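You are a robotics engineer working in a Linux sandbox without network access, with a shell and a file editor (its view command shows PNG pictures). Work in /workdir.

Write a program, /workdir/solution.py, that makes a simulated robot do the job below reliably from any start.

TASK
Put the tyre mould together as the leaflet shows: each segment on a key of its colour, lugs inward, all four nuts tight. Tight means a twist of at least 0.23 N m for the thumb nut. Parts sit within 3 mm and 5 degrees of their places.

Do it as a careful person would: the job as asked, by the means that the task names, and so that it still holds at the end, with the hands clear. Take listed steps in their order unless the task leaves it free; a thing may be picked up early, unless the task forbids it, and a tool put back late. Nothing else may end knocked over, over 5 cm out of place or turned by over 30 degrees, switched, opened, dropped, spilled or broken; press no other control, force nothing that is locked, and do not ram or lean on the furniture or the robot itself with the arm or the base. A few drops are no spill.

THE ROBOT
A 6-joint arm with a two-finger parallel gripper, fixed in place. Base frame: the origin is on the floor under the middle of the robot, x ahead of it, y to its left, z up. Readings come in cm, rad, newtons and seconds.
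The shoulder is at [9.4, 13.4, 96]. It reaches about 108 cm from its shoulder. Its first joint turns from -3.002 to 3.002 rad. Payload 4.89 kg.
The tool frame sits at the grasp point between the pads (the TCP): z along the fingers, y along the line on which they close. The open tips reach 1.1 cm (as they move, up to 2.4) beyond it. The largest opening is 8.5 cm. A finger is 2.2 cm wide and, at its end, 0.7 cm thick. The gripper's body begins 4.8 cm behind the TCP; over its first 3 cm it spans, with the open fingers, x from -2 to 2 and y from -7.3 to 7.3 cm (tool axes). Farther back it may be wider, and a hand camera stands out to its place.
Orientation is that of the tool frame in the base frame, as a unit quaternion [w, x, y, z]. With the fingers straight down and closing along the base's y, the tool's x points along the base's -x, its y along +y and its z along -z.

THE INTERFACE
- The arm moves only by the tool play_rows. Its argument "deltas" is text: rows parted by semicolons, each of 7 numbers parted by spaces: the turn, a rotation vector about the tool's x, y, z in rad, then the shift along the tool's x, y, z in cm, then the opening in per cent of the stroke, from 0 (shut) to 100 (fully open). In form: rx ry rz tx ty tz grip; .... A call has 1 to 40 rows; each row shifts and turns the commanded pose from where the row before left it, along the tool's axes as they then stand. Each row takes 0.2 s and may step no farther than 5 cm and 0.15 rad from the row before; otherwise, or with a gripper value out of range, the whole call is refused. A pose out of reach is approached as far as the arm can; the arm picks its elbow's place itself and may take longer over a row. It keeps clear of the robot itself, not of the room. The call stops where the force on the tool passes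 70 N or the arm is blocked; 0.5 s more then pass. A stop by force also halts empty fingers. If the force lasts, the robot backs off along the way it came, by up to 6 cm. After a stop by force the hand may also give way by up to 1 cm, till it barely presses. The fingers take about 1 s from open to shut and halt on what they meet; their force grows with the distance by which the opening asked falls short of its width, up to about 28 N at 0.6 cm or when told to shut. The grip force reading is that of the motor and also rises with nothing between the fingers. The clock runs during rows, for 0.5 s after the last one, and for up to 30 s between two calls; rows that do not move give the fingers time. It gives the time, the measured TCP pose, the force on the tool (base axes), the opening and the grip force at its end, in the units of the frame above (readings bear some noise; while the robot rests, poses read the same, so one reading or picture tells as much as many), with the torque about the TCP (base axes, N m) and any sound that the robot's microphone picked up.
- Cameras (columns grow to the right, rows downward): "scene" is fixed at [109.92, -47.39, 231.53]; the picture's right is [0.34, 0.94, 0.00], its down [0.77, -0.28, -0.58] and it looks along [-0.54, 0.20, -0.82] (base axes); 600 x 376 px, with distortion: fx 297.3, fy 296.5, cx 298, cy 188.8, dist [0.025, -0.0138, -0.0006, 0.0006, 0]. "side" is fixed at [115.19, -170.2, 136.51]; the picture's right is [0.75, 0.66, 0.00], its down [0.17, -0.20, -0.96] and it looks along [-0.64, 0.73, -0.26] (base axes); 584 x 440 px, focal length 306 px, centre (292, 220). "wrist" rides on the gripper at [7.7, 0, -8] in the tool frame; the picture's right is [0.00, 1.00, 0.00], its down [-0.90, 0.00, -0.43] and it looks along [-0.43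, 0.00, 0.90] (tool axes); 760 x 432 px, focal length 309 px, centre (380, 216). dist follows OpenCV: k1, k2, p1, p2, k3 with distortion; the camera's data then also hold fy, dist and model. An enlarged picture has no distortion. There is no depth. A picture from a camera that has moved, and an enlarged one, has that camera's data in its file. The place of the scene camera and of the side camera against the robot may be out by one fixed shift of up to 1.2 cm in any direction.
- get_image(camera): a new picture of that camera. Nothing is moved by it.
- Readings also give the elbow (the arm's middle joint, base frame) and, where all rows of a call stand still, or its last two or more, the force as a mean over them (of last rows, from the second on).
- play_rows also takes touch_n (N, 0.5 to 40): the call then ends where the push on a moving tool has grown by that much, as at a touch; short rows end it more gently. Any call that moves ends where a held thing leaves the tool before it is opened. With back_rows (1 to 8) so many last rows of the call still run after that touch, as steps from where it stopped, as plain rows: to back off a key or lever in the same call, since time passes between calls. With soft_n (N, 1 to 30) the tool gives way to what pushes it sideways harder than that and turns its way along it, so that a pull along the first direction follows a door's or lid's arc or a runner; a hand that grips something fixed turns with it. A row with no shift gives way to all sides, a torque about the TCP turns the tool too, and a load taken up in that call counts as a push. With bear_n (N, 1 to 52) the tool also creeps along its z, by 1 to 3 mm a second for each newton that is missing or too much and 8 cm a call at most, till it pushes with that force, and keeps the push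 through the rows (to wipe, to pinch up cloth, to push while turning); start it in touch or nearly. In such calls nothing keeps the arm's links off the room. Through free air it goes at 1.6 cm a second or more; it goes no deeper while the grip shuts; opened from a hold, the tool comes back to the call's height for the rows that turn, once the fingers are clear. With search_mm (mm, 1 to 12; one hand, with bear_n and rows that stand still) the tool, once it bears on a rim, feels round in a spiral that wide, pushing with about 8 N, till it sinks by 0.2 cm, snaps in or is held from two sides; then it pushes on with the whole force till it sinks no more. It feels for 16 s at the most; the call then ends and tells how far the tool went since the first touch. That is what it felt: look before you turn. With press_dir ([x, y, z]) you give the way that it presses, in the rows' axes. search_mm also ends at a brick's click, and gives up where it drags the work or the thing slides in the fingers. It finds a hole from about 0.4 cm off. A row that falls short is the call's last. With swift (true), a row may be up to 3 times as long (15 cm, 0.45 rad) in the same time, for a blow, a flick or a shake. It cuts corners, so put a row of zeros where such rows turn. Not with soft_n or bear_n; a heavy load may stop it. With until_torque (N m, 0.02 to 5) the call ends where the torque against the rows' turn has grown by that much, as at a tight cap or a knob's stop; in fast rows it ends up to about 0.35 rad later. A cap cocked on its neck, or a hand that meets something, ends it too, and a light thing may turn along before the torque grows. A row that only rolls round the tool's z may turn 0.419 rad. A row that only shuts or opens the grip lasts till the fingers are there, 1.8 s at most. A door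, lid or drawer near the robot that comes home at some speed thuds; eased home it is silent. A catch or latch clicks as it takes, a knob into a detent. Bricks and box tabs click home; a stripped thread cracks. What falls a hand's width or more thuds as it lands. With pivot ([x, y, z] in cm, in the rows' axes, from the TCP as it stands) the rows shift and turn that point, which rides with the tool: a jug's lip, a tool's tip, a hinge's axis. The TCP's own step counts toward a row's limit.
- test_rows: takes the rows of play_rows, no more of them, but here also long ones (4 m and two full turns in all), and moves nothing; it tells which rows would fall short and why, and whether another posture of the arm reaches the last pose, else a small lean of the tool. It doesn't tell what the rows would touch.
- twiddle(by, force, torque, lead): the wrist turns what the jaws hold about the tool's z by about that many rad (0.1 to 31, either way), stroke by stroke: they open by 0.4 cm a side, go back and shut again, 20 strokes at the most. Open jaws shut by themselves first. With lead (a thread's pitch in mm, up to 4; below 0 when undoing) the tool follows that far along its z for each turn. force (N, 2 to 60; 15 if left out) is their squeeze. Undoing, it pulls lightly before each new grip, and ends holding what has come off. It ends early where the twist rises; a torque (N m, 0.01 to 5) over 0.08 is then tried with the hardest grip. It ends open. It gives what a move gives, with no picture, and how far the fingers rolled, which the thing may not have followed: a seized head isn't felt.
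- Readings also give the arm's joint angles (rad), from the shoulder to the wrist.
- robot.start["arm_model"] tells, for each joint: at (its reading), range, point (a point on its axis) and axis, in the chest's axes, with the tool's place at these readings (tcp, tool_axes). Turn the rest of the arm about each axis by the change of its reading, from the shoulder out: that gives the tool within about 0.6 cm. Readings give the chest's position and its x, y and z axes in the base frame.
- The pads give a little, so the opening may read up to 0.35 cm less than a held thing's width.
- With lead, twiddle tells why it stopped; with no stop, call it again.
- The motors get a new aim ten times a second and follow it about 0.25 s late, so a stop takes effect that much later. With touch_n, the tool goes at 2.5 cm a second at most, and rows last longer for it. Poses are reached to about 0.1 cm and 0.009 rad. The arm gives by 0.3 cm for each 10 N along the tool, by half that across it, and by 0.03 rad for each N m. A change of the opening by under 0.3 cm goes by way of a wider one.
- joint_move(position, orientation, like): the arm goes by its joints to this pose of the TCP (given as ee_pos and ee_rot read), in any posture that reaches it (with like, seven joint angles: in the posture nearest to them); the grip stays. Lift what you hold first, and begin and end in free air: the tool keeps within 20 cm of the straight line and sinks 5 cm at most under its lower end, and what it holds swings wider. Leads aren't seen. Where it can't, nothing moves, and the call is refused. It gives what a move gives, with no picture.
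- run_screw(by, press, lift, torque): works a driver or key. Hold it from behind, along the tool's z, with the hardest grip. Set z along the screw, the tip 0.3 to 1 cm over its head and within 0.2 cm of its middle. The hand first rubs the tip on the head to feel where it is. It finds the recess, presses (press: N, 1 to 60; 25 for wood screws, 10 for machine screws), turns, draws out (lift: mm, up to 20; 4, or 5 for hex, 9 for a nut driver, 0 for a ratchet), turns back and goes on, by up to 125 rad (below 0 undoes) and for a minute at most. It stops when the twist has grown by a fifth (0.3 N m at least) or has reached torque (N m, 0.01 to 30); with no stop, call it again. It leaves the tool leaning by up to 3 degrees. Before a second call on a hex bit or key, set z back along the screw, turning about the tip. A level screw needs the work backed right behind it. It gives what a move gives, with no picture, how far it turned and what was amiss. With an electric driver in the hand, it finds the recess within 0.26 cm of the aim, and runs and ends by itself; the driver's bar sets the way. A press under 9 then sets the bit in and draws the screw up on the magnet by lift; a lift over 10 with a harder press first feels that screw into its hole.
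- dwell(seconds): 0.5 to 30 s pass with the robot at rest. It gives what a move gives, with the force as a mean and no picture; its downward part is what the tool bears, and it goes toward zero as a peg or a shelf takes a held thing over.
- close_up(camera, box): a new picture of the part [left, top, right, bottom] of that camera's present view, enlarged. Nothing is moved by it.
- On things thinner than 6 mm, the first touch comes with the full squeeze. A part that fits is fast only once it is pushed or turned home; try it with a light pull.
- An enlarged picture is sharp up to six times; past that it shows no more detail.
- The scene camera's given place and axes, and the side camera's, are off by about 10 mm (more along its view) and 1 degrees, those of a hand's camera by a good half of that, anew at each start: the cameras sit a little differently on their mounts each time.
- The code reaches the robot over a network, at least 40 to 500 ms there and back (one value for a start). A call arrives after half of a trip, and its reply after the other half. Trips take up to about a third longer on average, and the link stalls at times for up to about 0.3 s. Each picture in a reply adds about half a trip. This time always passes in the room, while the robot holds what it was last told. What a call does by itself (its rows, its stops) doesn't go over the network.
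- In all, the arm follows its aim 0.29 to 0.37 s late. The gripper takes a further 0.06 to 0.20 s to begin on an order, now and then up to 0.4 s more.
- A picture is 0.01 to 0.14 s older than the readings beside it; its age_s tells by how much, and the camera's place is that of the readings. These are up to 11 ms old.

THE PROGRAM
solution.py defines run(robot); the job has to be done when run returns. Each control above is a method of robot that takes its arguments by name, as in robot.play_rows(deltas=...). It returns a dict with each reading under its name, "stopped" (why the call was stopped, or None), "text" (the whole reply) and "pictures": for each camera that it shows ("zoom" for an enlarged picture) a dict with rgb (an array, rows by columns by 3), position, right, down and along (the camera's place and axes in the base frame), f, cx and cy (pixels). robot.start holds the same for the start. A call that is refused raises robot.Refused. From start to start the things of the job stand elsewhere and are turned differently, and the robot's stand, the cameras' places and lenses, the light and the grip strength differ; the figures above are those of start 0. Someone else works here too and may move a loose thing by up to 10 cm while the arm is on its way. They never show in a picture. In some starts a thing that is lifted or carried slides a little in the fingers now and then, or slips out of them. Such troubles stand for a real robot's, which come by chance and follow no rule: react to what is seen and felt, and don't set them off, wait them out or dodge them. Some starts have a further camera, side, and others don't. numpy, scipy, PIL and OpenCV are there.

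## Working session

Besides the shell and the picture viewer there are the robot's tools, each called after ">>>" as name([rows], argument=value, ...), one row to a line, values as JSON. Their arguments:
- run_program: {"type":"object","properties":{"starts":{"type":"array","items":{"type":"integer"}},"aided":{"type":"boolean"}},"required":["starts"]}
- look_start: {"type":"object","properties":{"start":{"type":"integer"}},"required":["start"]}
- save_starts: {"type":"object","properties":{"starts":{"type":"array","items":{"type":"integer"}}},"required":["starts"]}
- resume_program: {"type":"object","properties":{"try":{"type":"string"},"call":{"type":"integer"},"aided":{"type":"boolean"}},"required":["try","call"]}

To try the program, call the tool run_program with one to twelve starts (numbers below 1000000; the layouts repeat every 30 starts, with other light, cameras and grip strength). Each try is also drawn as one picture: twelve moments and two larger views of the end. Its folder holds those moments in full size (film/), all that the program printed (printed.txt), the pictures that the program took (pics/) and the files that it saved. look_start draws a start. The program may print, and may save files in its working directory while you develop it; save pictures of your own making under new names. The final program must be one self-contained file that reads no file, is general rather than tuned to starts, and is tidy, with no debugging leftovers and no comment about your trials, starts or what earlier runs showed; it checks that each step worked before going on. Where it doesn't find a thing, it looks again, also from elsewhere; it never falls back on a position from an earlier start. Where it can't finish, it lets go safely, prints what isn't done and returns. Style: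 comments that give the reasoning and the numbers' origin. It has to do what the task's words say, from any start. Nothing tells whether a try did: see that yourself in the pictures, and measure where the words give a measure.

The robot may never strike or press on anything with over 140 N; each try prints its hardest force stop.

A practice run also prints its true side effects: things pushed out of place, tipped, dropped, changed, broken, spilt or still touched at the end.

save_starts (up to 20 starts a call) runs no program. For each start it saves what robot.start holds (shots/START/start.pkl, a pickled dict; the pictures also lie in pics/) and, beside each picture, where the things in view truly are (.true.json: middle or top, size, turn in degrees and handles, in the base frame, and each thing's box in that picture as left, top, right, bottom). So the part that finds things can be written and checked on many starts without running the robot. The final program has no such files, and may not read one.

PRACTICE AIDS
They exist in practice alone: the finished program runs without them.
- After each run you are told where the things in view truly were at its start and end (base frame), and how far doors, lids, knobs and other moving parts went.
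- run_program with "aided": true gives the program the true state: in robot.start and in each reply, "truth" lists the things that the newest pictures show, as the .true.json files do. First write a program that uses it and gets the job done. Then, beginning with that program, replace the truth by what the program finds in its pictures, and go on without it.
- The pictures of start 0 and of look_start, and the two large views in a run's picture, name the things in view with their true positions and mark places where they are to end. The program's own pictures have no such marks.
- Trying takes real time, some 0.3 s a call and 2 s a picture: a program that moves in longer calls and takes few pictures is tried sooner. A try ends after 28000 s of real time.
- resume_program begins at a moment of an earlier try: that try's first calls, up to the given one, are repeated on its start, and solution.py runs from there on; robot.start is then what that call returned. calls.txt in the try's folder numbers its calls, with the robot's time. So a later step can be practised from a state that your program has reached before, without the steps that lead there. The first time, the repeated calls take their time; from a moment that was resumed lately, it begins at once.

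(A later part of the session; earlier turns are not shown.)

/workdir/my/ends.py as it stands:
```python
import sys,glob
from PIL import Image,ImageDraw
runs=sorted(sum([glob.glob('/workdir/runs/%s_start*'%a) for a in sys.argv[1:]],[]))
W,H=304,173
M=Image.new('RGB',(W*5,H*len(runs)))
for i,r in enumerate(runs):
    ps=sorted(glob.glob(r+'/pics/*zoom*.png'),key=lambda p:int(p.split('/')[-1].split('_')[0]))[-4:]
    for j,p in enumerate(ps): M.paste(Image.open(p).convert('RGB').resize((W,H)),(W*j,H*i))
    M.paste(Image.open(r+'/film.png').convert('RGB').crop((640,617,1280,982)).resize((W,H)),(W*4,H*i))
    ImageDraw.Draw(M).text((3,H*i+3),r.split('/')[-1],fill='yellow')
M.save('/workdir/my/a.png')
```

View /workdir/my/a.png

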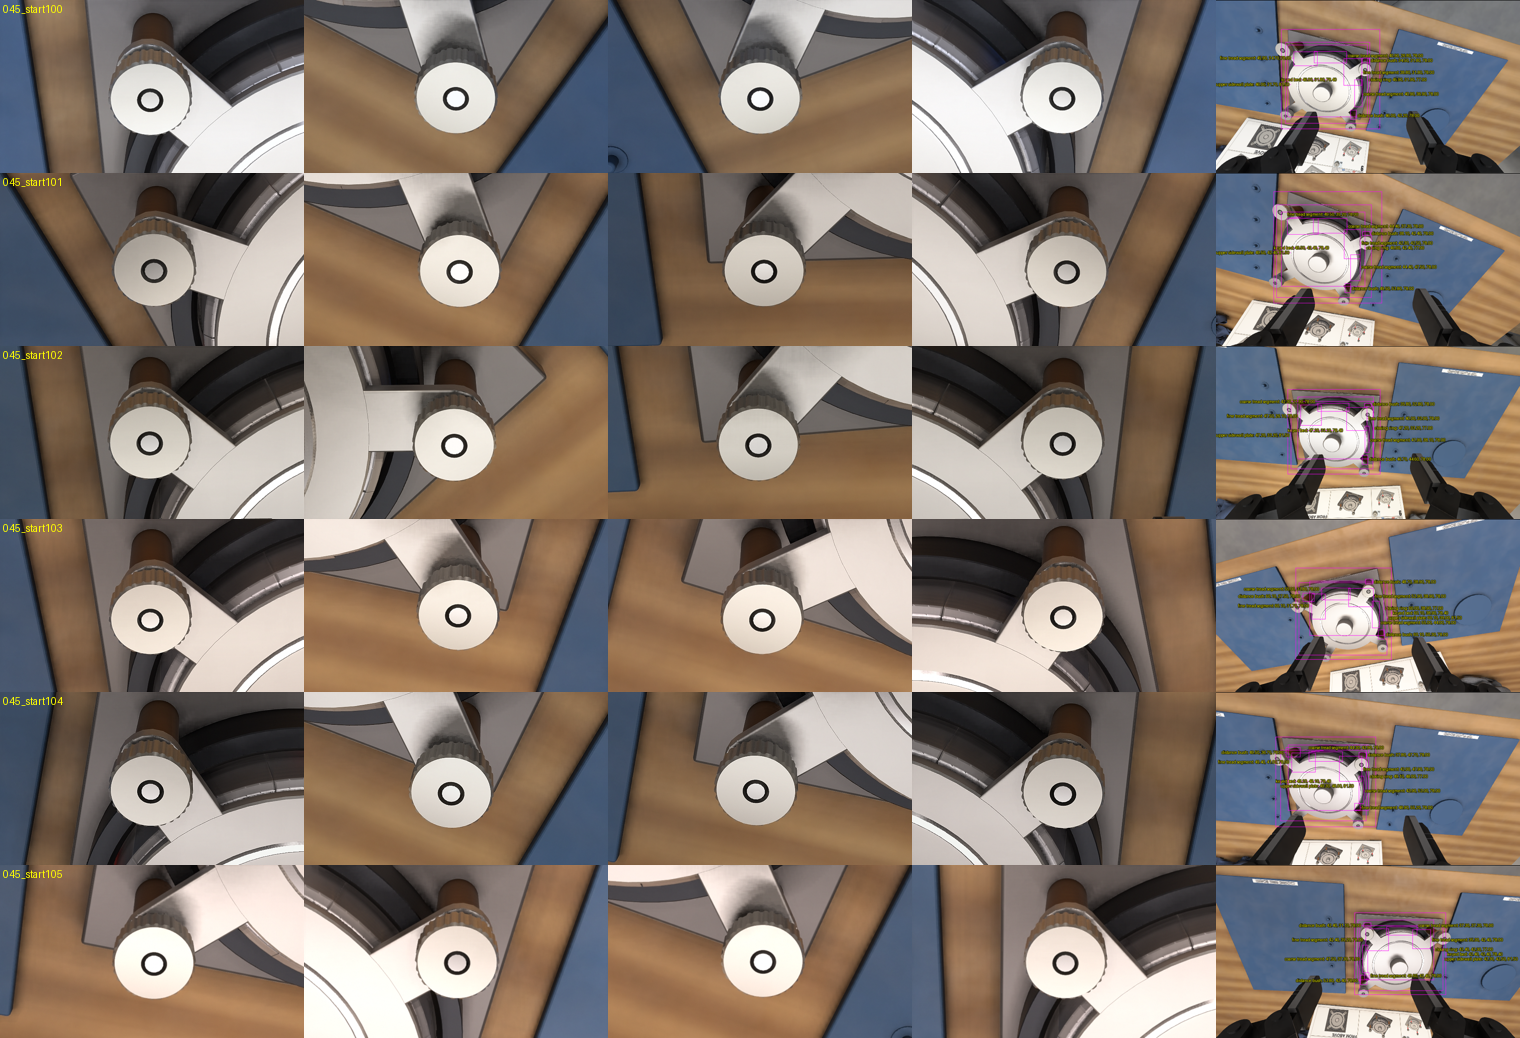

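>>> run_program(starts=[106,107,108,109,110,111])

```text
start 106: the program ran to its end; ended at 1896 s after 863 calls; force stops 0; side effects: none; picture: runs/046_start106/film.png
truly, at the start (base frame, cm): keyed bed middle [49.5, 49.5, 78.4], turned -45.0 degrees; lower sidewall plate middle [77.8, 29.3, 75.9], turned -45.0 degrees; bead core middle [26.8, 46.4, 75.6], turned 81.0 degrees; closing ring middle [77.8, 29.3, 76.0], turned -45.0 degrees; upper sidewall plate middle [25.5, 87.0, 76.4], turned 82.0 degrees; coarse tread segment middle [8.0, 77.3, 76.2], turned 26.0 degrees; fine tread segment middle [49.0, 22.9, 76.7], turned -87.0 degrees; coarse tread segment middle [23.2, 58.1, 77.0], turned 37.0 degrees; fine tread segment middle [71.9, 15.5, 77.0], turned -45.0 degrees; coarse tread segment middle [3.1, 69.4, 76.6], turned -29.0 degrees; fine tread segment middle [58.8, 16.4, 77.0], turned 112.0 degrees; coarse tread segment middle [35.7, 36.9, 76.2], turned -101.0 degrees; fine tread segment middle [44.8, 31.5, 76.2], turned -108.0 degrees; distance bush middle [48.1, 77.2, 76.2], turned 159.0 degrees; distance bush middle [19.9, 63.6, 77.0], turned 49.0 degrees; distance bush middle [36.1, 67.5, 77.0], turned -22.0 degrees
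truly, at the end (base frame, cm): keyed bed middle [49.5, 49.5, 78.4], turned -45.0 degrees; lower sidewall plate middle [49.5, 49.5, 76.9], turned -45.0 degrees; bead core middle [49.5, 49.5, 79.1], turned 51.0 degrees; closing ring middle [49.6, 49.5, 77.0], turned -20.0 degrees; upper sidewall plate middle [49.5, 49.5, 81.5], turned 135.0 degrees; coarse tread segment middle [44.5, 54.6, 78.0], turned 45.0 degrees; fine tread segment middle [49.5, 56.6, 78.0], turned 0.0 degrees; coarse tread segment middle [44.4, 44.4, 78.0], turned 135.0 degrees; fine tread segment middle [56.7, 49.5, 78.0], turned -90.0 degrees; coarse tread segment middle [54.6, 54.6, 78.0], turned -45.0 degrees; fine tread segment middle [42.3, 49.5, 78.0], turned 90.0 degrees; coarse tread segment middle [54.6, 44.4, 78.0], turned -134.0 degrees; fine tread segment middle [49.5, 42.3, 78.0], turned -179.0 degrees; distance bush middle [60.9, 49.5, 78.0], turned 127.0 degrees; distance bush middle [38.1, 49.5, 78.0], turned -9.0 degrees; distance bush middle [49.5, 60.9, 78.0], turned 8.0 degrees
Trouble: the bead core slipped out
The mould is together, and all four nuts are tight.

start 107: the program ran to its end; ended at 1887 s after 835 calls; force stops 0; side effects: none; picture: runs/046_start107/film.png
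truly, at the start (base frame, cm): keyed bed middle [38.9, 46.0, 78.4], turned -45.0 degrees; lower sidewall plate middle [67.2, 25.7, 75.9], turned -45.0 degrees; bead core middle [0.6, 67.0, 75.9], turned -174.0 degrees; closing ring middle [67.2, 25.7, 76.0], turned -45.0 degrees; upper sidewall plate middle [17.2, 81.1, 76.6], turned 139.0 degrees; coarse tread segment middle [5.5, 57.7, 77.0], turned 117.0 degrees; fine tread segment middle [52.6, 18.4, 77.0], turned -49.0 degrees; coarse tread segment middle [11.0, 62.3, 77.0], turned -45.0 degrees; fine tread segment middle [65.9, 2.7, 76.2], turned -163.0 degrees; coarse tread segment middle [23.5, 66.0, 77.0], turned -50.0 degrees; fine tread segment middle [46.1, 11.7, 76.6], turned -14.0 degrees; coarse tread segment middle [33.4, 70.2, 77.1], turned 163.0 degrees; fine tread segment middle [58.3, 9.4, 77.0], turned 170.0 degrees; distance bush middle [15.3, 58.1, 77.0], turned -96.0 degrees; distance bush middle [25.2, 49.6, 76.1], turned 16.0 degrees; distance bush middle [22.5, 59.7, 77.0], turned 120.0 degrees
truly, at the end (base frame, cm): keyed bed middle [38.9, 46.0, 78.4], turned -45.0 degrees; lower sidewall plate middle [38.9, 46.0, 76.9], turned -46.0 degrees; closing ring middle [38.9, 46.0, 77.0], turned -22.0 degrees; upper sidewall plate middle [38.8, 45.9, 81.5], turned 45.0 degrees; coarse tread segment middle [33.8, 40.9, 78.0], turned 135.0 degrees; fine tread segment middle [31.7, 46.0, 78.0], turned 90.0 degrees; coarse tread segment middle [44.0, 51.0, 78.0], turned -45.0 degrees; fine tread segment middle [46.0, 45.9, 78.0], turned -90.0 degrees; coarse tread segment middle [33.8, 51.0, 78.0], turned 45.0 degrees; fine tread segment middle [38.9, 53.1, 78.0], turned 0.0 degrees;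 coarse tread segment middle [43.9, 40.9, 78.0], turned -135.0 degrees; fine tread segment middle [38.9, 38.8, 78.0], turned 180.0 degrees; distance bush middle [38.9, 34.6, 78.0], turned -82.0 degrees; distance bush middle [50.3, 46.0, 78.0], turned -68.0 degrees; distance bush middle [27.5, 46.0, 78.0], turned 83.0 degrees; thumb nut middle [27.5, 46.0, 81.8], turned -94.0 degrees
Trouble: the fine segment is not in its place
The mould is together, and all four nuts are tight.

start 108: the program ran to its end; ended at 1899 s after 927 calls; force stops 0; side effects: none; picture: runs/046_start108/film.png
truly, at the start (base frame, cm): keyed bed middle [48.5, 35.8, 78.4], turned -43.0 degrees; lower sidewall plate middle [77.8, 15.1, 75.9], turned -45.0 degrees; bead core middle [22.2, 37.3, 75.7], turned -155.0 degrees; closing ring middle [77.8, 15.1, 76.0], turned -45.0 degrees; upper sidewall plate middle [28.4, 63.7, 76.7], turned 49.0 degrees; coarse tread segment middle [14.9, 58.5, 77.0], turned -45.0 degrees; fine tread segment middle [66.3, 0.8, 77.0], turned -52.0 degrees; coarse tread segment middle [3.5, 68.2, 76.2], turned -40.0 degrees; fine tread segment middle [50.9, 7.1, 76.2], turned -35.0 degrees; coarse tread segment middle [10.5, 54.1, 77.0], turned -45.0 degrees; fine tread segment middle [68.9, 27.8, 77.0], turned -82.0 degrees; coarse tread segment middle [17.1, 45.6, 77.0], turned 78.0 degrees; fine tread segment middle [74.5, -9.8, 76.2], turned 69.0 degrees; distance bush middle [43.0, 69.6, 76.2], turned -29.0 degrees; distance bush middle [33.7, 26.1, 76.2], turned 150.0 degrees; distance bush middle [19.1, 54.4, 77.0], turned -107.0 degrees
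truly, at the end (base frame, cm): keyed bed middle [48.5, 35.8, 78.4], turned -43.0 degrees; lower sidewall plate middle [48.5, 35.8, 76.9], turned -43.0 degrees; bead core middle [48.5, 35.9, 79.1], turned -166.0 degrees; closing ring middle [48.6, 35.8, 77.0], turned -22.0 degrees; upper sidewall plate middle [48.7, 35.9, 81.5], turned 47.0 degrees; coarse tread segment middle [53.5, 41.1, 78.0], turned -43.0 degrees; fine tread segment middle [48.3, 43.0, 78.0], turned 2.0 degrees; coarse tread segment middle [43.3, 40.7, 78.0], turned 47.0 degrees; fine tread segment middle [41.4, 35.6, 78.0], turned 92.0 degrees; coarse tread segment middle [53.8, 30.9, 78.0], turned -133.0 degrees; fine tread segment middle [55.7, 36.1, 78.0], turned -88.0 degrees; coarse tread segment middle [43.6, 30.6, 78.0], turned 137.0 degrees; fine tread segment middle [48.8, 28.6, 78.0], turned -178.0 degrees; distance bush middle [59.9, 36.2, 78.0], turned -68.0 degrees; distance bush middle [49.0, 24.5, 78.0], turned -160.0 degrees; distance bush middle [37.2, 35.4, 78.0], turned -152.0 degrees
Trouble: the thumb nut slipped out
Trouble: the thumb nut slipped out
The mould is together, and all four nuts are tight.

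start 109: the program ran to its end; ended at 1776 s after 842 calls; force stops 0; side effects: none; picture: runs/046_start109/film.png
truly, at the start (base frame, cm): keyed bed middle [48.6, 48.3, 78.4], turned -43.0 degrees; lower sidewall plate middle [77.8, 29.3, 75.9], turned -45.0 degrees; bead core middle [29.4, 44.3, 75.1], turned -65.0 degrees; closing ring middle [77.8, 29.3, 76.0], turned -45.0 degrees; upper sidewall plate middle [28.8, 87.6, 76.4], turned -48.0 degrees; coarse tread segment middle [36.6, 71.1, 77.0], turned -12.0 degrees; fine tread segment middle [65.2, 22.2, 77.0], turned -45.0 degrees; coarse tread segment middle [3.7, 69.4, 76.2], turned -107.0 degrees; fine tread segment middle [71.9, 15.5, 77.0], turned -45.0 degrees; coarse tread segment middle [13.1, 75.5, 77.0], turned 113.0 degrees; fine tread segment middle [49.9, 25.8, 77.0], turned -139.0 degrees; coarse tread segment middle [21.5, 68.4, 77.0], turned -119.0 degrees; fine tread segment middle [73.6, 7.2, 76.7], turned 137.0 degrees; distance bush middle [45.3, 65.9, 77.0], turned -79.0 degrees; distance bush middle [40.7, 79.1, 77.0], turned 29.0 degrees; distance bush middle [29.8, 67.8, 77.0], turned -50.0 degrees
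truly, at the end (base frame, cm): keyed bed middle [48.6, 48.3, 78.4], turned -43.0 degrees; bead core middle [48.6, 48.2, 79.1], turned -89.0 degrees; closing ring middle [48.6, 48.2, 77.0], turned -33.0 degrees; upper sidewall plate middle [48.7, 48.3, 81.5], turned -134.0 degrees; coarse tread segment middle [43.4, 53.2, 78.0], turned 46.0 degrees; coarse tread segment middle [53.5, 53.5, 78.0], turned -43.0 degrees; fine tread segment middle [48.4, 55.4, 78.0], turned 2.0 degrees; coarse tread segment middle [43.6, 43.1, 78.0], turned 137.0 degrees; fine tread segment middle [41.4, 48.1, 78.0], turned 91.0 degrees; coarse tread segment middle [53.8, 43.3, 78.0], turned -133.0 degrees; fine tread segment middle [48.8, 41.1, 78.0], turned -178.0 degrees; distance bush middle [48.3, 59.7, 78.0], turned -81.0 degrees; distance bush middle [37.2, 48.0, 78.0], turned -96.0 degrees; distance bush middle [48.9, 36.9, 78.0], turned -57.0 degrees; thumb nut middle [60.0, 48.6, 81.8], turned 171.0 degrees; thumb nut middle [37.2, 48.0, 81.8], turned 139.0 degrees
Trouble: the fine segment is not where it was
The mould is together, and all four nuts are tight.

start 110: the program ran to its end; ended at 2073 s after 781 calls; force stops 0; side effects: none; picture: runs/046_start110/film.png
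truly, at the start (base frame, cm): keyed bed middle [51.5, 37.1, 78.4], turned -45.0 degrees; lower sidewall plate middle [76.7, 14.8, 75.9], turned -44.0 degrees; bead core middle [22.2, 40.0, 75.9], turned 42.0 degrees; closing ring middle [76.7, 14.8, 76.0], turned -44.0 degrees; upper sidewall plate middle [34.3, 73.1, 76.3], turned -103.0 degrees; coarse tread segment middle [14.4, 56.3, 77.0], turned -178.0 degrees; fine tread segment middle [38.1, 22.7, 76.2], turned -25.0 degrees; coarse tread segment middle [27.5, 55.0, 77.0], turned 131.0 degrees; fine tread segment middle [71.8, -4.8, 77.0], turned -110.0 degrees; coarse tread segment middle [7.0, 64.7, 76.2], turned 13.0 degrees; fine tread segment middle [64.6, 5.0, 77.0], turned -115.0 degrees; coarse tread segment middle [33.3, 31.2, 76.2], turned -165.0 degrees; fine tread segment middle [57.8, 12.1, 77.0], turned 51.0 degrees; distance bush middle [62.8, 48.5, 76.2], turned 109.0 degrees; distance bush middle [24.8, 45.0, 77.0], turned -96.0 degrees; distance bush middle [9.2, 47.9, 76.2], turned 1.0 degrees
truly, at the end (base frame, cm): keyed bed middle [51.5, 37.1, 78.4], turned -45.0 degrees; lower sidewall plate middle [51.5, 37.1, 76.9], turned -29.0 degrees; bead core middle [51.5, 37.1, 79.1], turned 22.0 degrees; closing ring middle [51.5, 37.2, 77.0], turned -34.0 degrees; upper sidewall plate middle [51.6, 37.1, 81.5], turned -45.0 degrees; coarse tread segment middle [46.4, 32.0, 78.0], turned 135.0 degrees; fine tread segment middle [44.3, 37.1, 78.0], turned 90.0 degrees; coarse tread segment middle [46.4, 42.2, 78.0], turned 45.0 degrees; fine tread segment middle [51.6, 44.3, 78.0], turned 0.0 degrees; coarse tread segment middle [56.6, 42.2, 78.0], turned -45.0 degrees; fine tread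 segment middle [51.5, 30.0, 78.0], turned -180.0 degrees; coarse tread segment middle [56.6, 32.1, 78.0], turned -135.0 degrees; fine tread segment middle [58.7, 37.1, 78.0], turned -90.0 degrees; distance bush middle [63.0, 37.2, 78.0], turned 84.0 degrees; distance bush middle [40.2, 37.1, 78.0], turned -125.0 degrees; distance bush middle [51.6, 25.7, 78.0], turned 7.0 degrees
Trouble: the fine segment is not in its place
The mould is together, and all four nuts are tight.

start 111: the program ran to its end; ended at 1962 s after 1063 calls; force stops 0; side effects: none; picture: runs/046_start111/film.png
truly, at the start (base frame, cm): keyed bed middle [53.0, 38.9, 78.4], turned -45.0 degrees; lower sidewall plate middle [81.3, 18.7, 75.9], turned -45.0 degrees; bead core middle [36.2, 33.4, 75.1], turned -45.0 degrees; closing ring middle [81.3, 18.7, 76.0], turned -45.0 degrees; upper sidewall plate middle [32.7, 68.1, 76.7], turned -45.0 degrees; coarse tread segment middle [8.7, 54.7, 75.5], turned 139.0 degrees; fine tread segment middle [70.7, 27.8, 77.0], turned 40.0 degrees; coarse tread segment middle [25.2, 55.3, 77.0], turned -45.0 degrees; fine tread segment middle [62.1, 17.5, 77.1], turned -43.0 degrees; coarse tread segment middle [7.1, 68.4, 76.2], turned 98.0 degrees; fine tread segment middle [63.5, 2.1, 76.8], turned -133.0 degrees; coarse tread segment middle [17.8, 61.7, 77.0], turned -121.0 degrees; fine tread segment middle [79.1, -0.7, 76.8], turned -48.0 degrees; distance bush middle [44.4, 61.1, 77.0], turned -12.0 degrees; distance bush middle [24.5, 49.7, 77.0], turned 28.0 degrees; distance bush middle [53.9, 79.3, 76.2], turned 178.0 degrees
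truly, at the end (base frame, cm): keyed bed middle [53.0, 38.9, 78.4], turned -45.0 degrees; lower sidewall plate middle [53.0, 38.9, 76.9], turned -37.0 degrees; bead core middle [53.0, 38.9, 79.1], turned -39.0 degrees; closing ring middle [53.0, 39.2, 79.3], turned -18.0 degrees; upper sidewall plate middle [32.7, 68.1, 76.7], turned -45.0 degrees; coarse tread segment middle [58.1, 43.9, 78.0], turned -45.0 degrees; fine tread segment middle [53.3, 29.4, 78.0], turned 174.0 degrees; coarse tread segment middle [48.0, 44.0, 78.0], turned 45.0 degrees; fine tread segment middle [60.1, 38.9, 78.0], turned -90.0 degrees; coarse tread segment middle [48.0, 33.8, 78.0], turned 135.0 degrees; fine tread segment middle [45.9, 38.9, 78.0], turned 91.0 degrees; coarse tread segment middle [8.3, 66.4, 76.2], turned -99.0 degrees; fine tread segment middle [53.0, 46.0, 78.0], turned 0.0 degrees; distance bush middle [44.4, 61.1, 77.0], turned -12.0 degrees; distance bush middle [24.5, 49.7, 77.0], turned 28.0 degrees; distance bush middle [53.9, 79.3, 76.2], turned 178.0 degrees
Trouble: the closing ring slipped out
Trouble: the closing ring has slid in the fingers
Trouble: the closing ring slipped out
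Trouble: stopped in row 4: the force on the tool changed by as much as was asked; the commanded pose now lies on the row's line, as far along as the tool got
Trouble: stopped in row 4: the force on the tool changed by as much as was asked; the commanded pose now lies on the row's line, as far along as the tool got
Trouble: the closing ring is not where it was
Trouble: stopped in row 4: the force on the tool changed by as much as was asked; the commanded pose now lies on the row's line, as far along as the tool got
Not done: 1 x coarse segment, 1 x fine segment, 1 x closing ring, 4 x bush, 1 x upper plate, 4 x thumb nut, tightening the nuts
```

```bash
cd /workdir; python3 my/ends.py 046; cp my/a.png my/b.png; cat my/pv.py; cat runs/046_start111/printed.txt | cut -c1-150; ls runs/046_start111/pics | grep png | tr '\n' ' ' | sed 's/.png//g' | cut -c1-3000
```

```text
# usage: pv.py run first_call last_call : montage of the pictures taken between two calls
import cv2,glob,numpy as np,re,sys
run=glob.glob('/workdir/runs/'+sys.argv[1]+'*')[0]
n=lambda f:int(re.search(r'/(\d+)_\w+.png',f)[1])
fs=[f for f in sorted(glob.glob(run+'/pics/*.png'),key=n) if n(f)>0]
calls=[int(l.split()[0]) for l in open(run+'/calls.txt') if 'close_up' in l or 'get_image' in l]
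a=sys.argv[2:]; sel=[(c,f) for c,f in zip(calls,fs) if any(int(a[i])<=c<=int(a[i+1]) for i in range(0,len(a),2))][:12]
print(len(calls),len(fs),[(c,n(f)) for c,f in sel])
w=3 if len(sel)>4 else 2; size=(506,288) if w==3 else (760,432)
ims=[cv2.putText(cv2.resize(cv2.imread(f),size),str(c),(5,25),0,0.9,(0,255,255),2) for c,f in sel]
ims+=[np.zeros_like(ims[0])]*(-len(ims)%w)
cv2.imwrite('/workdir/my/a.png',np.vstack([np.hstack(ims[i:i+w]) for i in range(0,len(ims),w)]))
Trouble: the closing ring slipped out
Trouble: the closing ring has slid in the fingers
Trouble: the closing ring slipped out
Trouble: stopped in row 4: the force on the tool changed by as much as was asked; the commanded pose now lies on the row's line, as far along as the t
Trouble: stopped in row 4: the force on the tool changed by as much as was asked; the commanded pose now lies on the row's line, as far along as the t
Trouble: the closing ring is not where it was
Trouble: stopped in row 4: the force on the tool changed by as much as was asked; the commanded pose now lies on the row's line, as far along as the t
Not done: 1 x coarse segment, 1 x fine segment, 1 x closing ring, 4 x bush, 1 x upper plate, 4 x thumb nut, tightening the nuts
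000_scene 000_side 000_wrist 002_wrist 006_zoom 009_zoom 013_zoom 016_zoom 020_wrist 023_wrist 027_wrist 030_wrist 034_wrist 037_wrist 041_wrist 044_wrist 048_zoom 052_zoom 055_zoom 059_zoom 063_zoom 066_zoom 070_zoom 074_zoom 077_zoom 081_zoom 085_zoom 088_zoom 092_zoom 095_zoom 099_zoom 1008_zoom 1012_zoom 1015_zoom 1018_zoom 1021_zoom 1024_zoom 1027_zoom 1030_wrist 1033_wrist 1036_wrist 1039_wrist 103_zoom 1042_wrist 1045_wrist 1048_wrist 1051_wrist 1054_zoom 1057_zoom 1060_zoom 1064_zoom 1067_zoom 106_zoom 1070_zoom 1073_zoom 1076_zoom 1079_zoom 1082_zoom 1085_zoom 1088_zoom 1091_zoom 1094_zoom 1097_zoom 1100_zoom 1103_zoom 1106_zoom 1109_zoom 110_zoom 1120_zoom 114_zoom 117_zoom 121_zoom 124_zoom 128_zoom 131_zoom 135_zoom 138_zoom 142_zoom 145_zoom 148_zoom 152_zoom 156_zoom 159_zoom 162_zoom 166_zoom 169_zoom 172_zoom 176_zoom 188_zoom 197_zoom 200_zoom 211_zoom 222_zoom 225_zoom 237_zoom 247_zoom 251_zoom 262_zoom 272_zoom 276_zoom 290_zoom 298_zoom 310_zoom 321_zoom 324_zoom 335_zoom 345_zoom 349_zoom 361_zoom 371_zoom 374_zoom 385_zoom 395_zoom 398_zoom 412_zoom 423_zoom 426_zoom 439_zoom 447_zoom 450_zoom 464_zoom 467_zoom 470_zoom 473_zoom 476_zoom 479_zoom 483_zoom 493_zoom 500_zoom 503_zoom 506_zoom 510_zoom 513_zoom 516_zoom 532_zoom 535_zoom 538_zoom 553_zoom 557_zoom 560_zoom 575_zoom 578_zoom 581_zoom 597_zoom 600_zoom 603_zoom 619_zoom 622_zoom 625_zoom 641_zoom 644_zoom 647_zoom 662_zoom 665_zoom 668_zoom 684_zoom 687_zoom 690_zoom 694_wrist 697_wrist 700_wrist 703_wrist 706_wrist 709_wrist 712_wrist 715_wrist 718_zoom 721_zoom 724_zoom 727_zoom 730_zoom 733_zoom 736_zoom 739_zoom 742_zoom 746_zoom 749_zoom 752_zoom 755_zoom 758_zoom 761_zoom 764_zoom 767_zoom 770_zoom 773_zoom 776_zoom 779_zoom 783_zoom 788_zoom 791_zoom 794_zoom 797_zoom 800_zoom 803_zoom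 806_wrist 809_wrist 812_wrist 816_wrist 819_wrist 822_wrist 825_wrist 828_wrist 831_zoom 834_zoom 837_zoom 840_zoom 843_zoom 846_zoom 849_zoom 852_zoom 855_zoom 858_zoom 861_zoom 864_zoom 867_zoom 870_zoom 873_zoom 877_zoom 880_zoom 883_zoom 886_zoom 891_zoom 894_zoom 897_zoom 900_zoom 903_zoom 906_zoom 910_wrist 913_wrist 916_wrist 919_wrist 922_wrist 925_wrist 928_wrist 931_wrist 934_zoom 937_zoom 940_zoom 943_zoom 946_zoom 949_zoom 952_zoom 955_zoom 958_zoom 961_zoom 964_zoom 967_zoom 970_zoom 973_zoom 977_zoom 980_zoom 983_zoom 986_zoom 989_zoom 999_zoom 
```

View /workdir/my/b.png

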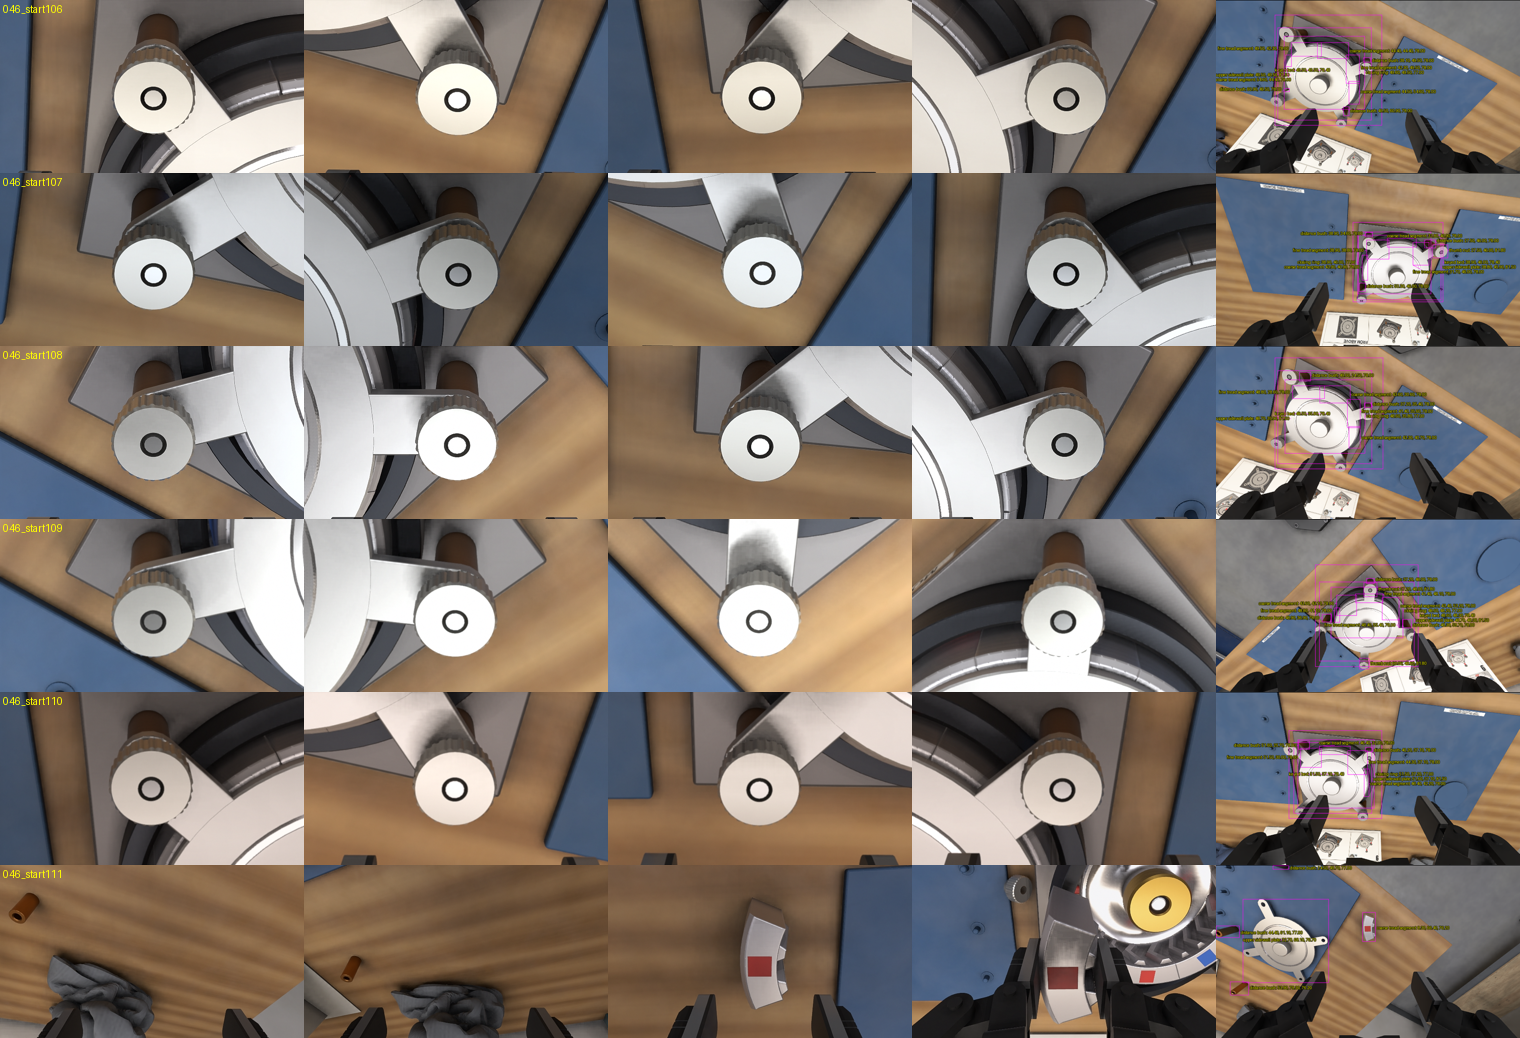

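```bash
cd /workdir; python3 my/pv.py 046_start111 420 490; sed -n 420,500p runs/046_start111/calls.txt | cut -c1-100 | tr '\n' '|'
```

```text
252 252 [(422, 470), (425, 473), (428, 476), (431, 479), (434, 483), (444, 493), (451, 500), (454, 503), (457, 506), (460, 510), (463, 513), (466, 516)]
420 730.0 s test_rows|421 732.4 s play_rows|422 732.8 s close_up|423 739.3 s test_rows|424 741.1 s play_rows|425 741.5 s close_up|426 742.0 s test_rows|427 744.4 s play_rows|428 744.7 s close_up|429 745.2 s test_rows|430 747.7 s play_rows|431 748.0 s close_up|432 756.8 s test_rows|433 762.2 s play_rows|434 762.5 s close_up|435 765.3 s play_rows|436 766.5 s play_rows|437 767.7 s play_rows|438 769.0 s play_rows|439 771.2 s play_rows|440 772.8 s play_rows|441 774.5 s play_rows|442 774.9 s test_rows|443 780.7 s play_rows|444 781.0 s close_up|445 781.8 s test_rows|446 784.4 s play_rows|447 785.6 s play_rows|448 786.0 s test_rows|449 788.4 s play_rows|450 789.7 s play_rows|451 790.0 s close_up|452 790.5 s test_rows|453 793.0 s play_rows|454 793.3 s close_up|455 793.8 s test_rows|456 796.3 s play_rows|457 796.6 s close_up|458 802.9 s test_rows|459 804.5 s play_rows|460 804.9 s close_up|461 805.4 s test_rows|462 807.9 s play_rows|463 808.2 s close_up|464 808.7 s test_rows|465 811.2 s play_rows|466 811.5 s close_up|467 817.3 s test_rows|468 821.3 s play_rows|469 822.6 s play_rows|470 823.8 s play_rows|471 825.1 s play_rows|472 826.3 s play_rows|473 828.7 s play_rows|474 834.8 s play_rows|475 838.0 s play_rows|476 840.0 s play_rows|477 842.0 s play_rows|478 843.5 s play_rows|479 843.8 s test_rows|480 845.8 s play_rows|481 846.1 s close_up|482 846.6 s test_rows|483 849.1 s play_rows|484 849.4 s close_up|485 849.9 s test_rows|486 852.3 s play_rows|487 852.7 s close_up|488 858.4 s test_rows|489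 862.6 s play_rows|490 863.9 s play_rows|491 865.1 s play_rows|492 866.4 s play_rows|493 867.6 s play_rows|494 870.0 s play_rows|495 876.0 s play_rows|496 879.3 s play_rows|497 881.6 s play_rows|498 883.2 s play_rows|499 884.7 s play_rows|500 885.0 s test_rows|
```

View /workdir/my/a.png

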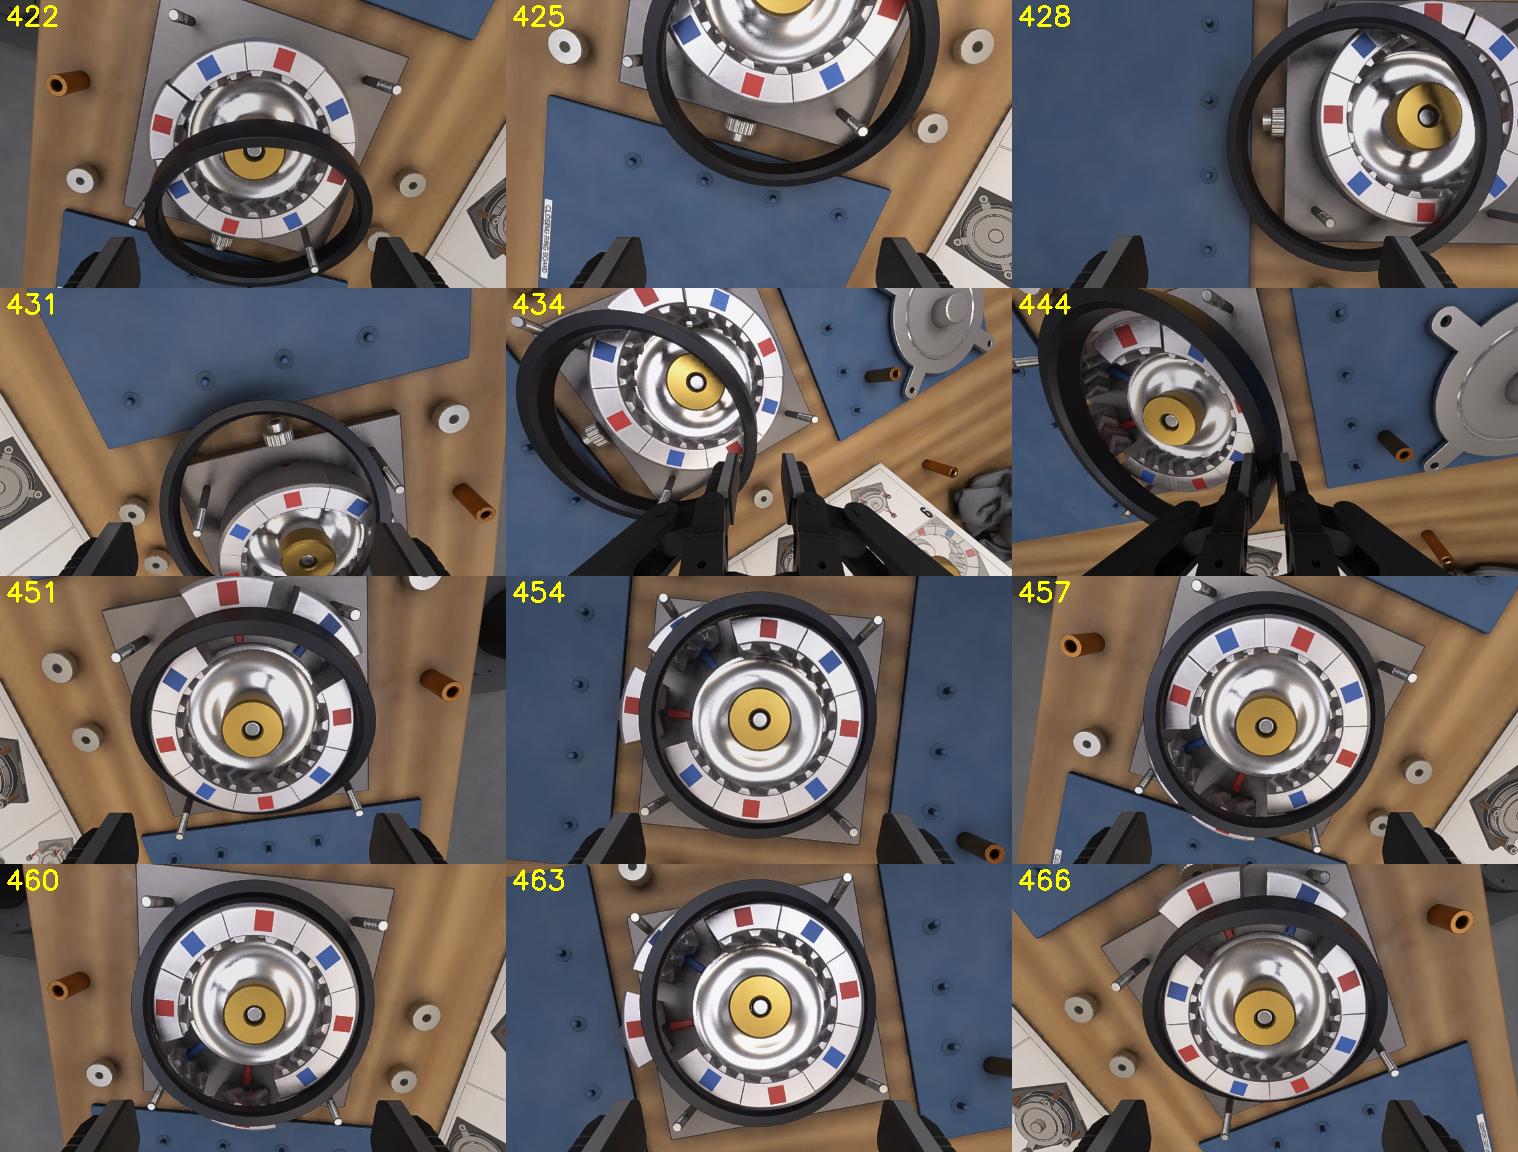

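```bash
cd /workdir; grep -n -E "close_up|get_image" runs/046_start111/calls.txt | awk '{print $1}' | cut -d: -f1 | tr '\n' ' ' | cut -c230-1200; echo; sed -n 400,419p runs/046_start111/calls.txt | cut -c1-60 | tr '\n' '|'; python3 my/pv.py 046_start111 400 419 434 444 615 622 718 745; cat src/t_dev.py; ls my
```

```text
84 294 304 307 318 328 331 341 351 354 367 377 380 392 400 403 416 419 422 425 428 431 434 444 451 454 457 460 463 466 481 484 487 502 505 508 523 526 529 544 547 550 565 568 571 586 589 592 607 610 613 628 631 634 637 640 643 646 649 652 655 658 661 664 667 670 673 676 679 682 685 688 691 694 697 700 703 706 709 712 715 718 721 724 729 732 735 738 741 744 747 750 753 756 759 762 765 768 771 774 777 780 783 786 789 792 795 798 801 804 807 810 813 816 819 822 825 830 833 836 839 842 845 848 851 854 857 860 863 866 869 872 875 878 881 884 887 890 893 896 899 902 905 908 911 914 917 920 923 926 936 944 948 951 954 957 960 963 966 969 972 975 978 981 984 987 990 993 996 999 1002 1005 1008 1011 1014 1017 1020 1023 1026 1029 1032 1035 1038 1041 1044 1054 

400 699.7 s close_up|401 700.5 s test_rows|402 703.8 s play_rows|403 704.1 s close_up|404 706.9 s play_rows|405 708.1 s play_rows|406 709.3 s play_rows|407 710.5 s play_rows|408 712.5 s play_rows|409 714.2 s play_rows|410 715.9 s play_rows|411 716.3 s test_rows|412 721.9 s play_rows|413 723.1 s play_rows|414 723.5 s test_rows|415 725.9 s play_rows|416 726.2 s close_up|417 726.7 s test_rows|418 729.1 s play_rows|419 729.5 s close_up|252 252 [(400, 447), (403, 450), (416, 464), (419, 467), (434, 483), (444, 493), (718, 776), (721, 779), (724, 783), (729, 788), (732, 791), (735, 794)]


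import pickle, time, base64, zlib, sys, traceback
np.set_printoptions(suppress=True, linewidth=200, precision=2)
SOLIDS = {s.name: s for s in (BED, *COUNTS)}
CALLS = [0]; PICS = [0]; LOG = open('log.txt', 'a')
def log(*a):
    print("#%d" % CALLS[0], *[np.array(x) if isinstance(x, (list, tuple)) else x for x in a], file=LOG, flush=True)
class Counting:
    def __init__(self, r): self.r = r; self.start = r.start; self.Refused = r.Refused; self.limit = time.time() + 7000
    def __getattr__(self, name):
        def call(**k):
            CALLS[0] += 1
            if time.time() > self.limit: raise TimeoutError("dev limit")
            out = getattr(self.r, name)(**k)
            if "sound" in out and out["sound"]: log("    SOUND", out["sound"])
            if name in ("close_up", "get_image"): PICS[0] += 1
            return out
        return call
def checkpoint(job):
    e = job.eyes
    if e.allowed is None: return
    pickle.dump(dict(floor=e.floor[e.floor.shape[0] % 3::3].astype(np.float32), to_tighten=job.to_tighten, rounds=e.rounds, held=job.held and (job.held.solid.name, job.held.T), origin=job.origin, calls=CALLS[0], mount=e.mount, grey=e.grey, bed=e.bed.T, frame=e.frame, free=np.packbits(e.free), allowed=np.packbits(e.allowed), centre=e.ground.centre,
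                     heights=zlib.compress(e.ground.heights.tobytes()), aim=job.arm.aim, gap=job.arm.gap, base=job.arm.base,
                     reading={k: v for k, v in job.arm.reading.items() if k not in ("pictures", "truth")},
                     loose=[(t.solid.name, t.T, t.score) for t in e.loose], fitted=[(s.name, T) for s, T in e.fitted],
                     ghosts=[(t.solid.name, t.T) for t in e.ghosts], failed=job.failed_grasps),
                open("state%d.pkl" % CALLS[0], "wb"))
def restore(robot, s):
    robot.start = dict(robot.start, **s["reading"]); robot.start["arm_model"] = {"point": [np.zeros(3)]}; robot.start["chest position"] = s["base"]
    job = Job(robot); e = job.eyes; CALLS[0] = s["calls"]
    e.mount, e.grey, e.bed, e.frame = s["mount"], s["grey"], Thing(BED, s["bed"]), s["frame"]
    across, along = np.mgrid[-36:39:CELL, -69:72:CELL]
    e.cells = apply(e.frame, np.dstack([across, along, 0 * along]))
    e.free = np.unpackbits(s["free"])[:across.size].reshape(across.shape) > 0
    e.allowed = np.unpackbits(s.get("allowed", s["free"]))[:across.size].reshape(across.shape) > 0
    e.floor = s.get("floor", e.cells[:48].reshape(-1, 3))
    e.ground = Relief(s["centre"], np.frombuffer(zlib.decompress(s["heights"]), np.float32).reshape(Relief.SIZE, -1).copy())
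    e.bare = Relief(s["centre"], np.where(cv2.morphologyEx((np.abs(e.ground.heights - e.bench - 0.8) < 0.01).astype(np.uint8), cv2.MORPH_OPEN, np.ones((9, 9))) > 0, e.bench + 0.8, e.bench).astype(np.float32))
    e.loose = [Thing(SOLIDS[n], T, sc) for n, T, sc in s["loose"]]; e.fitted = [(SOLIDS[n], T) for n, T in s["fitted"]]
    job.arm.aim, job.arm.gap = s["aim"], s["gap"]; job.failed_grasps = s.get("failed", []); e.ghosts = [Thing(SOLIDS[n], T) for n, T in s.get("ghosts", [])]
    job.to_tighten = s.get("to_tighten", job.to_tighten); e.rounds = s.get("rounds", 0); job.origin = s.get("origin")
    job.held = s.get("held") and Thing(SOLIDS[s["held"][0]], s["held"][1])
    return job
def run(robot):
    t0 = time.time(); robot = Counting(robot)
    job = restore(robot, pickle.loads(base64.b64decode(STATE))) if STATE else Job(robot)
    try:
        exec(SCRIPT, dict(globals(), job=job, robot=robot)) if SCRIPT else (job.work(), job.finish())
    except Exception:
        print(traceback.format_exc())
    import resource; print("real %.0f cpu %.0f robot %.0f MB %.0f" % (time.time() - t0, time.process_time(), job.arm.reading["t"], resource.getrusage(0).ru_maxrss / 1024))
a.png
b.png
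build.py
c.png
cal.pkl
cal0.py
cal1.py
det0.png
det28.png
det29.png
dev.py
ends.py
ext.py
final_v1.py
lib0.py
loose28.pkl
loose29.pkl
m.py
maps.pkl
meas.py
meas2.py
mk.sh
mont.py
o28.txt
o29.txt
probe.pkl
pv.py
rect.py
s_jam.tpl
s_notight.py
s_rel.py
s_rel.tpl
s_ring.py
s_test.py
s_track.py
s_x.py
src_v1
src_v2
src_v3
src_v4
src_v5
src_v6
sub.py
sum.py
t1.py
t10.py
t11.py
t12.py
t13.py
t14.py
t15.py
t16.py
t17.py
t18.py
t19.py
t2.py
t20.py
t21.py
t22.py
t23.py
t24.py
t25.py
t26.py
t27.py
t28.py
t29.py
t3.py
t30.py
t31.py
t4.py
t5.py
t6.py
t7.py
t8.py
t9.py
tw.py
up.pkl
wr0.png
wr1.png
wr2.png
```

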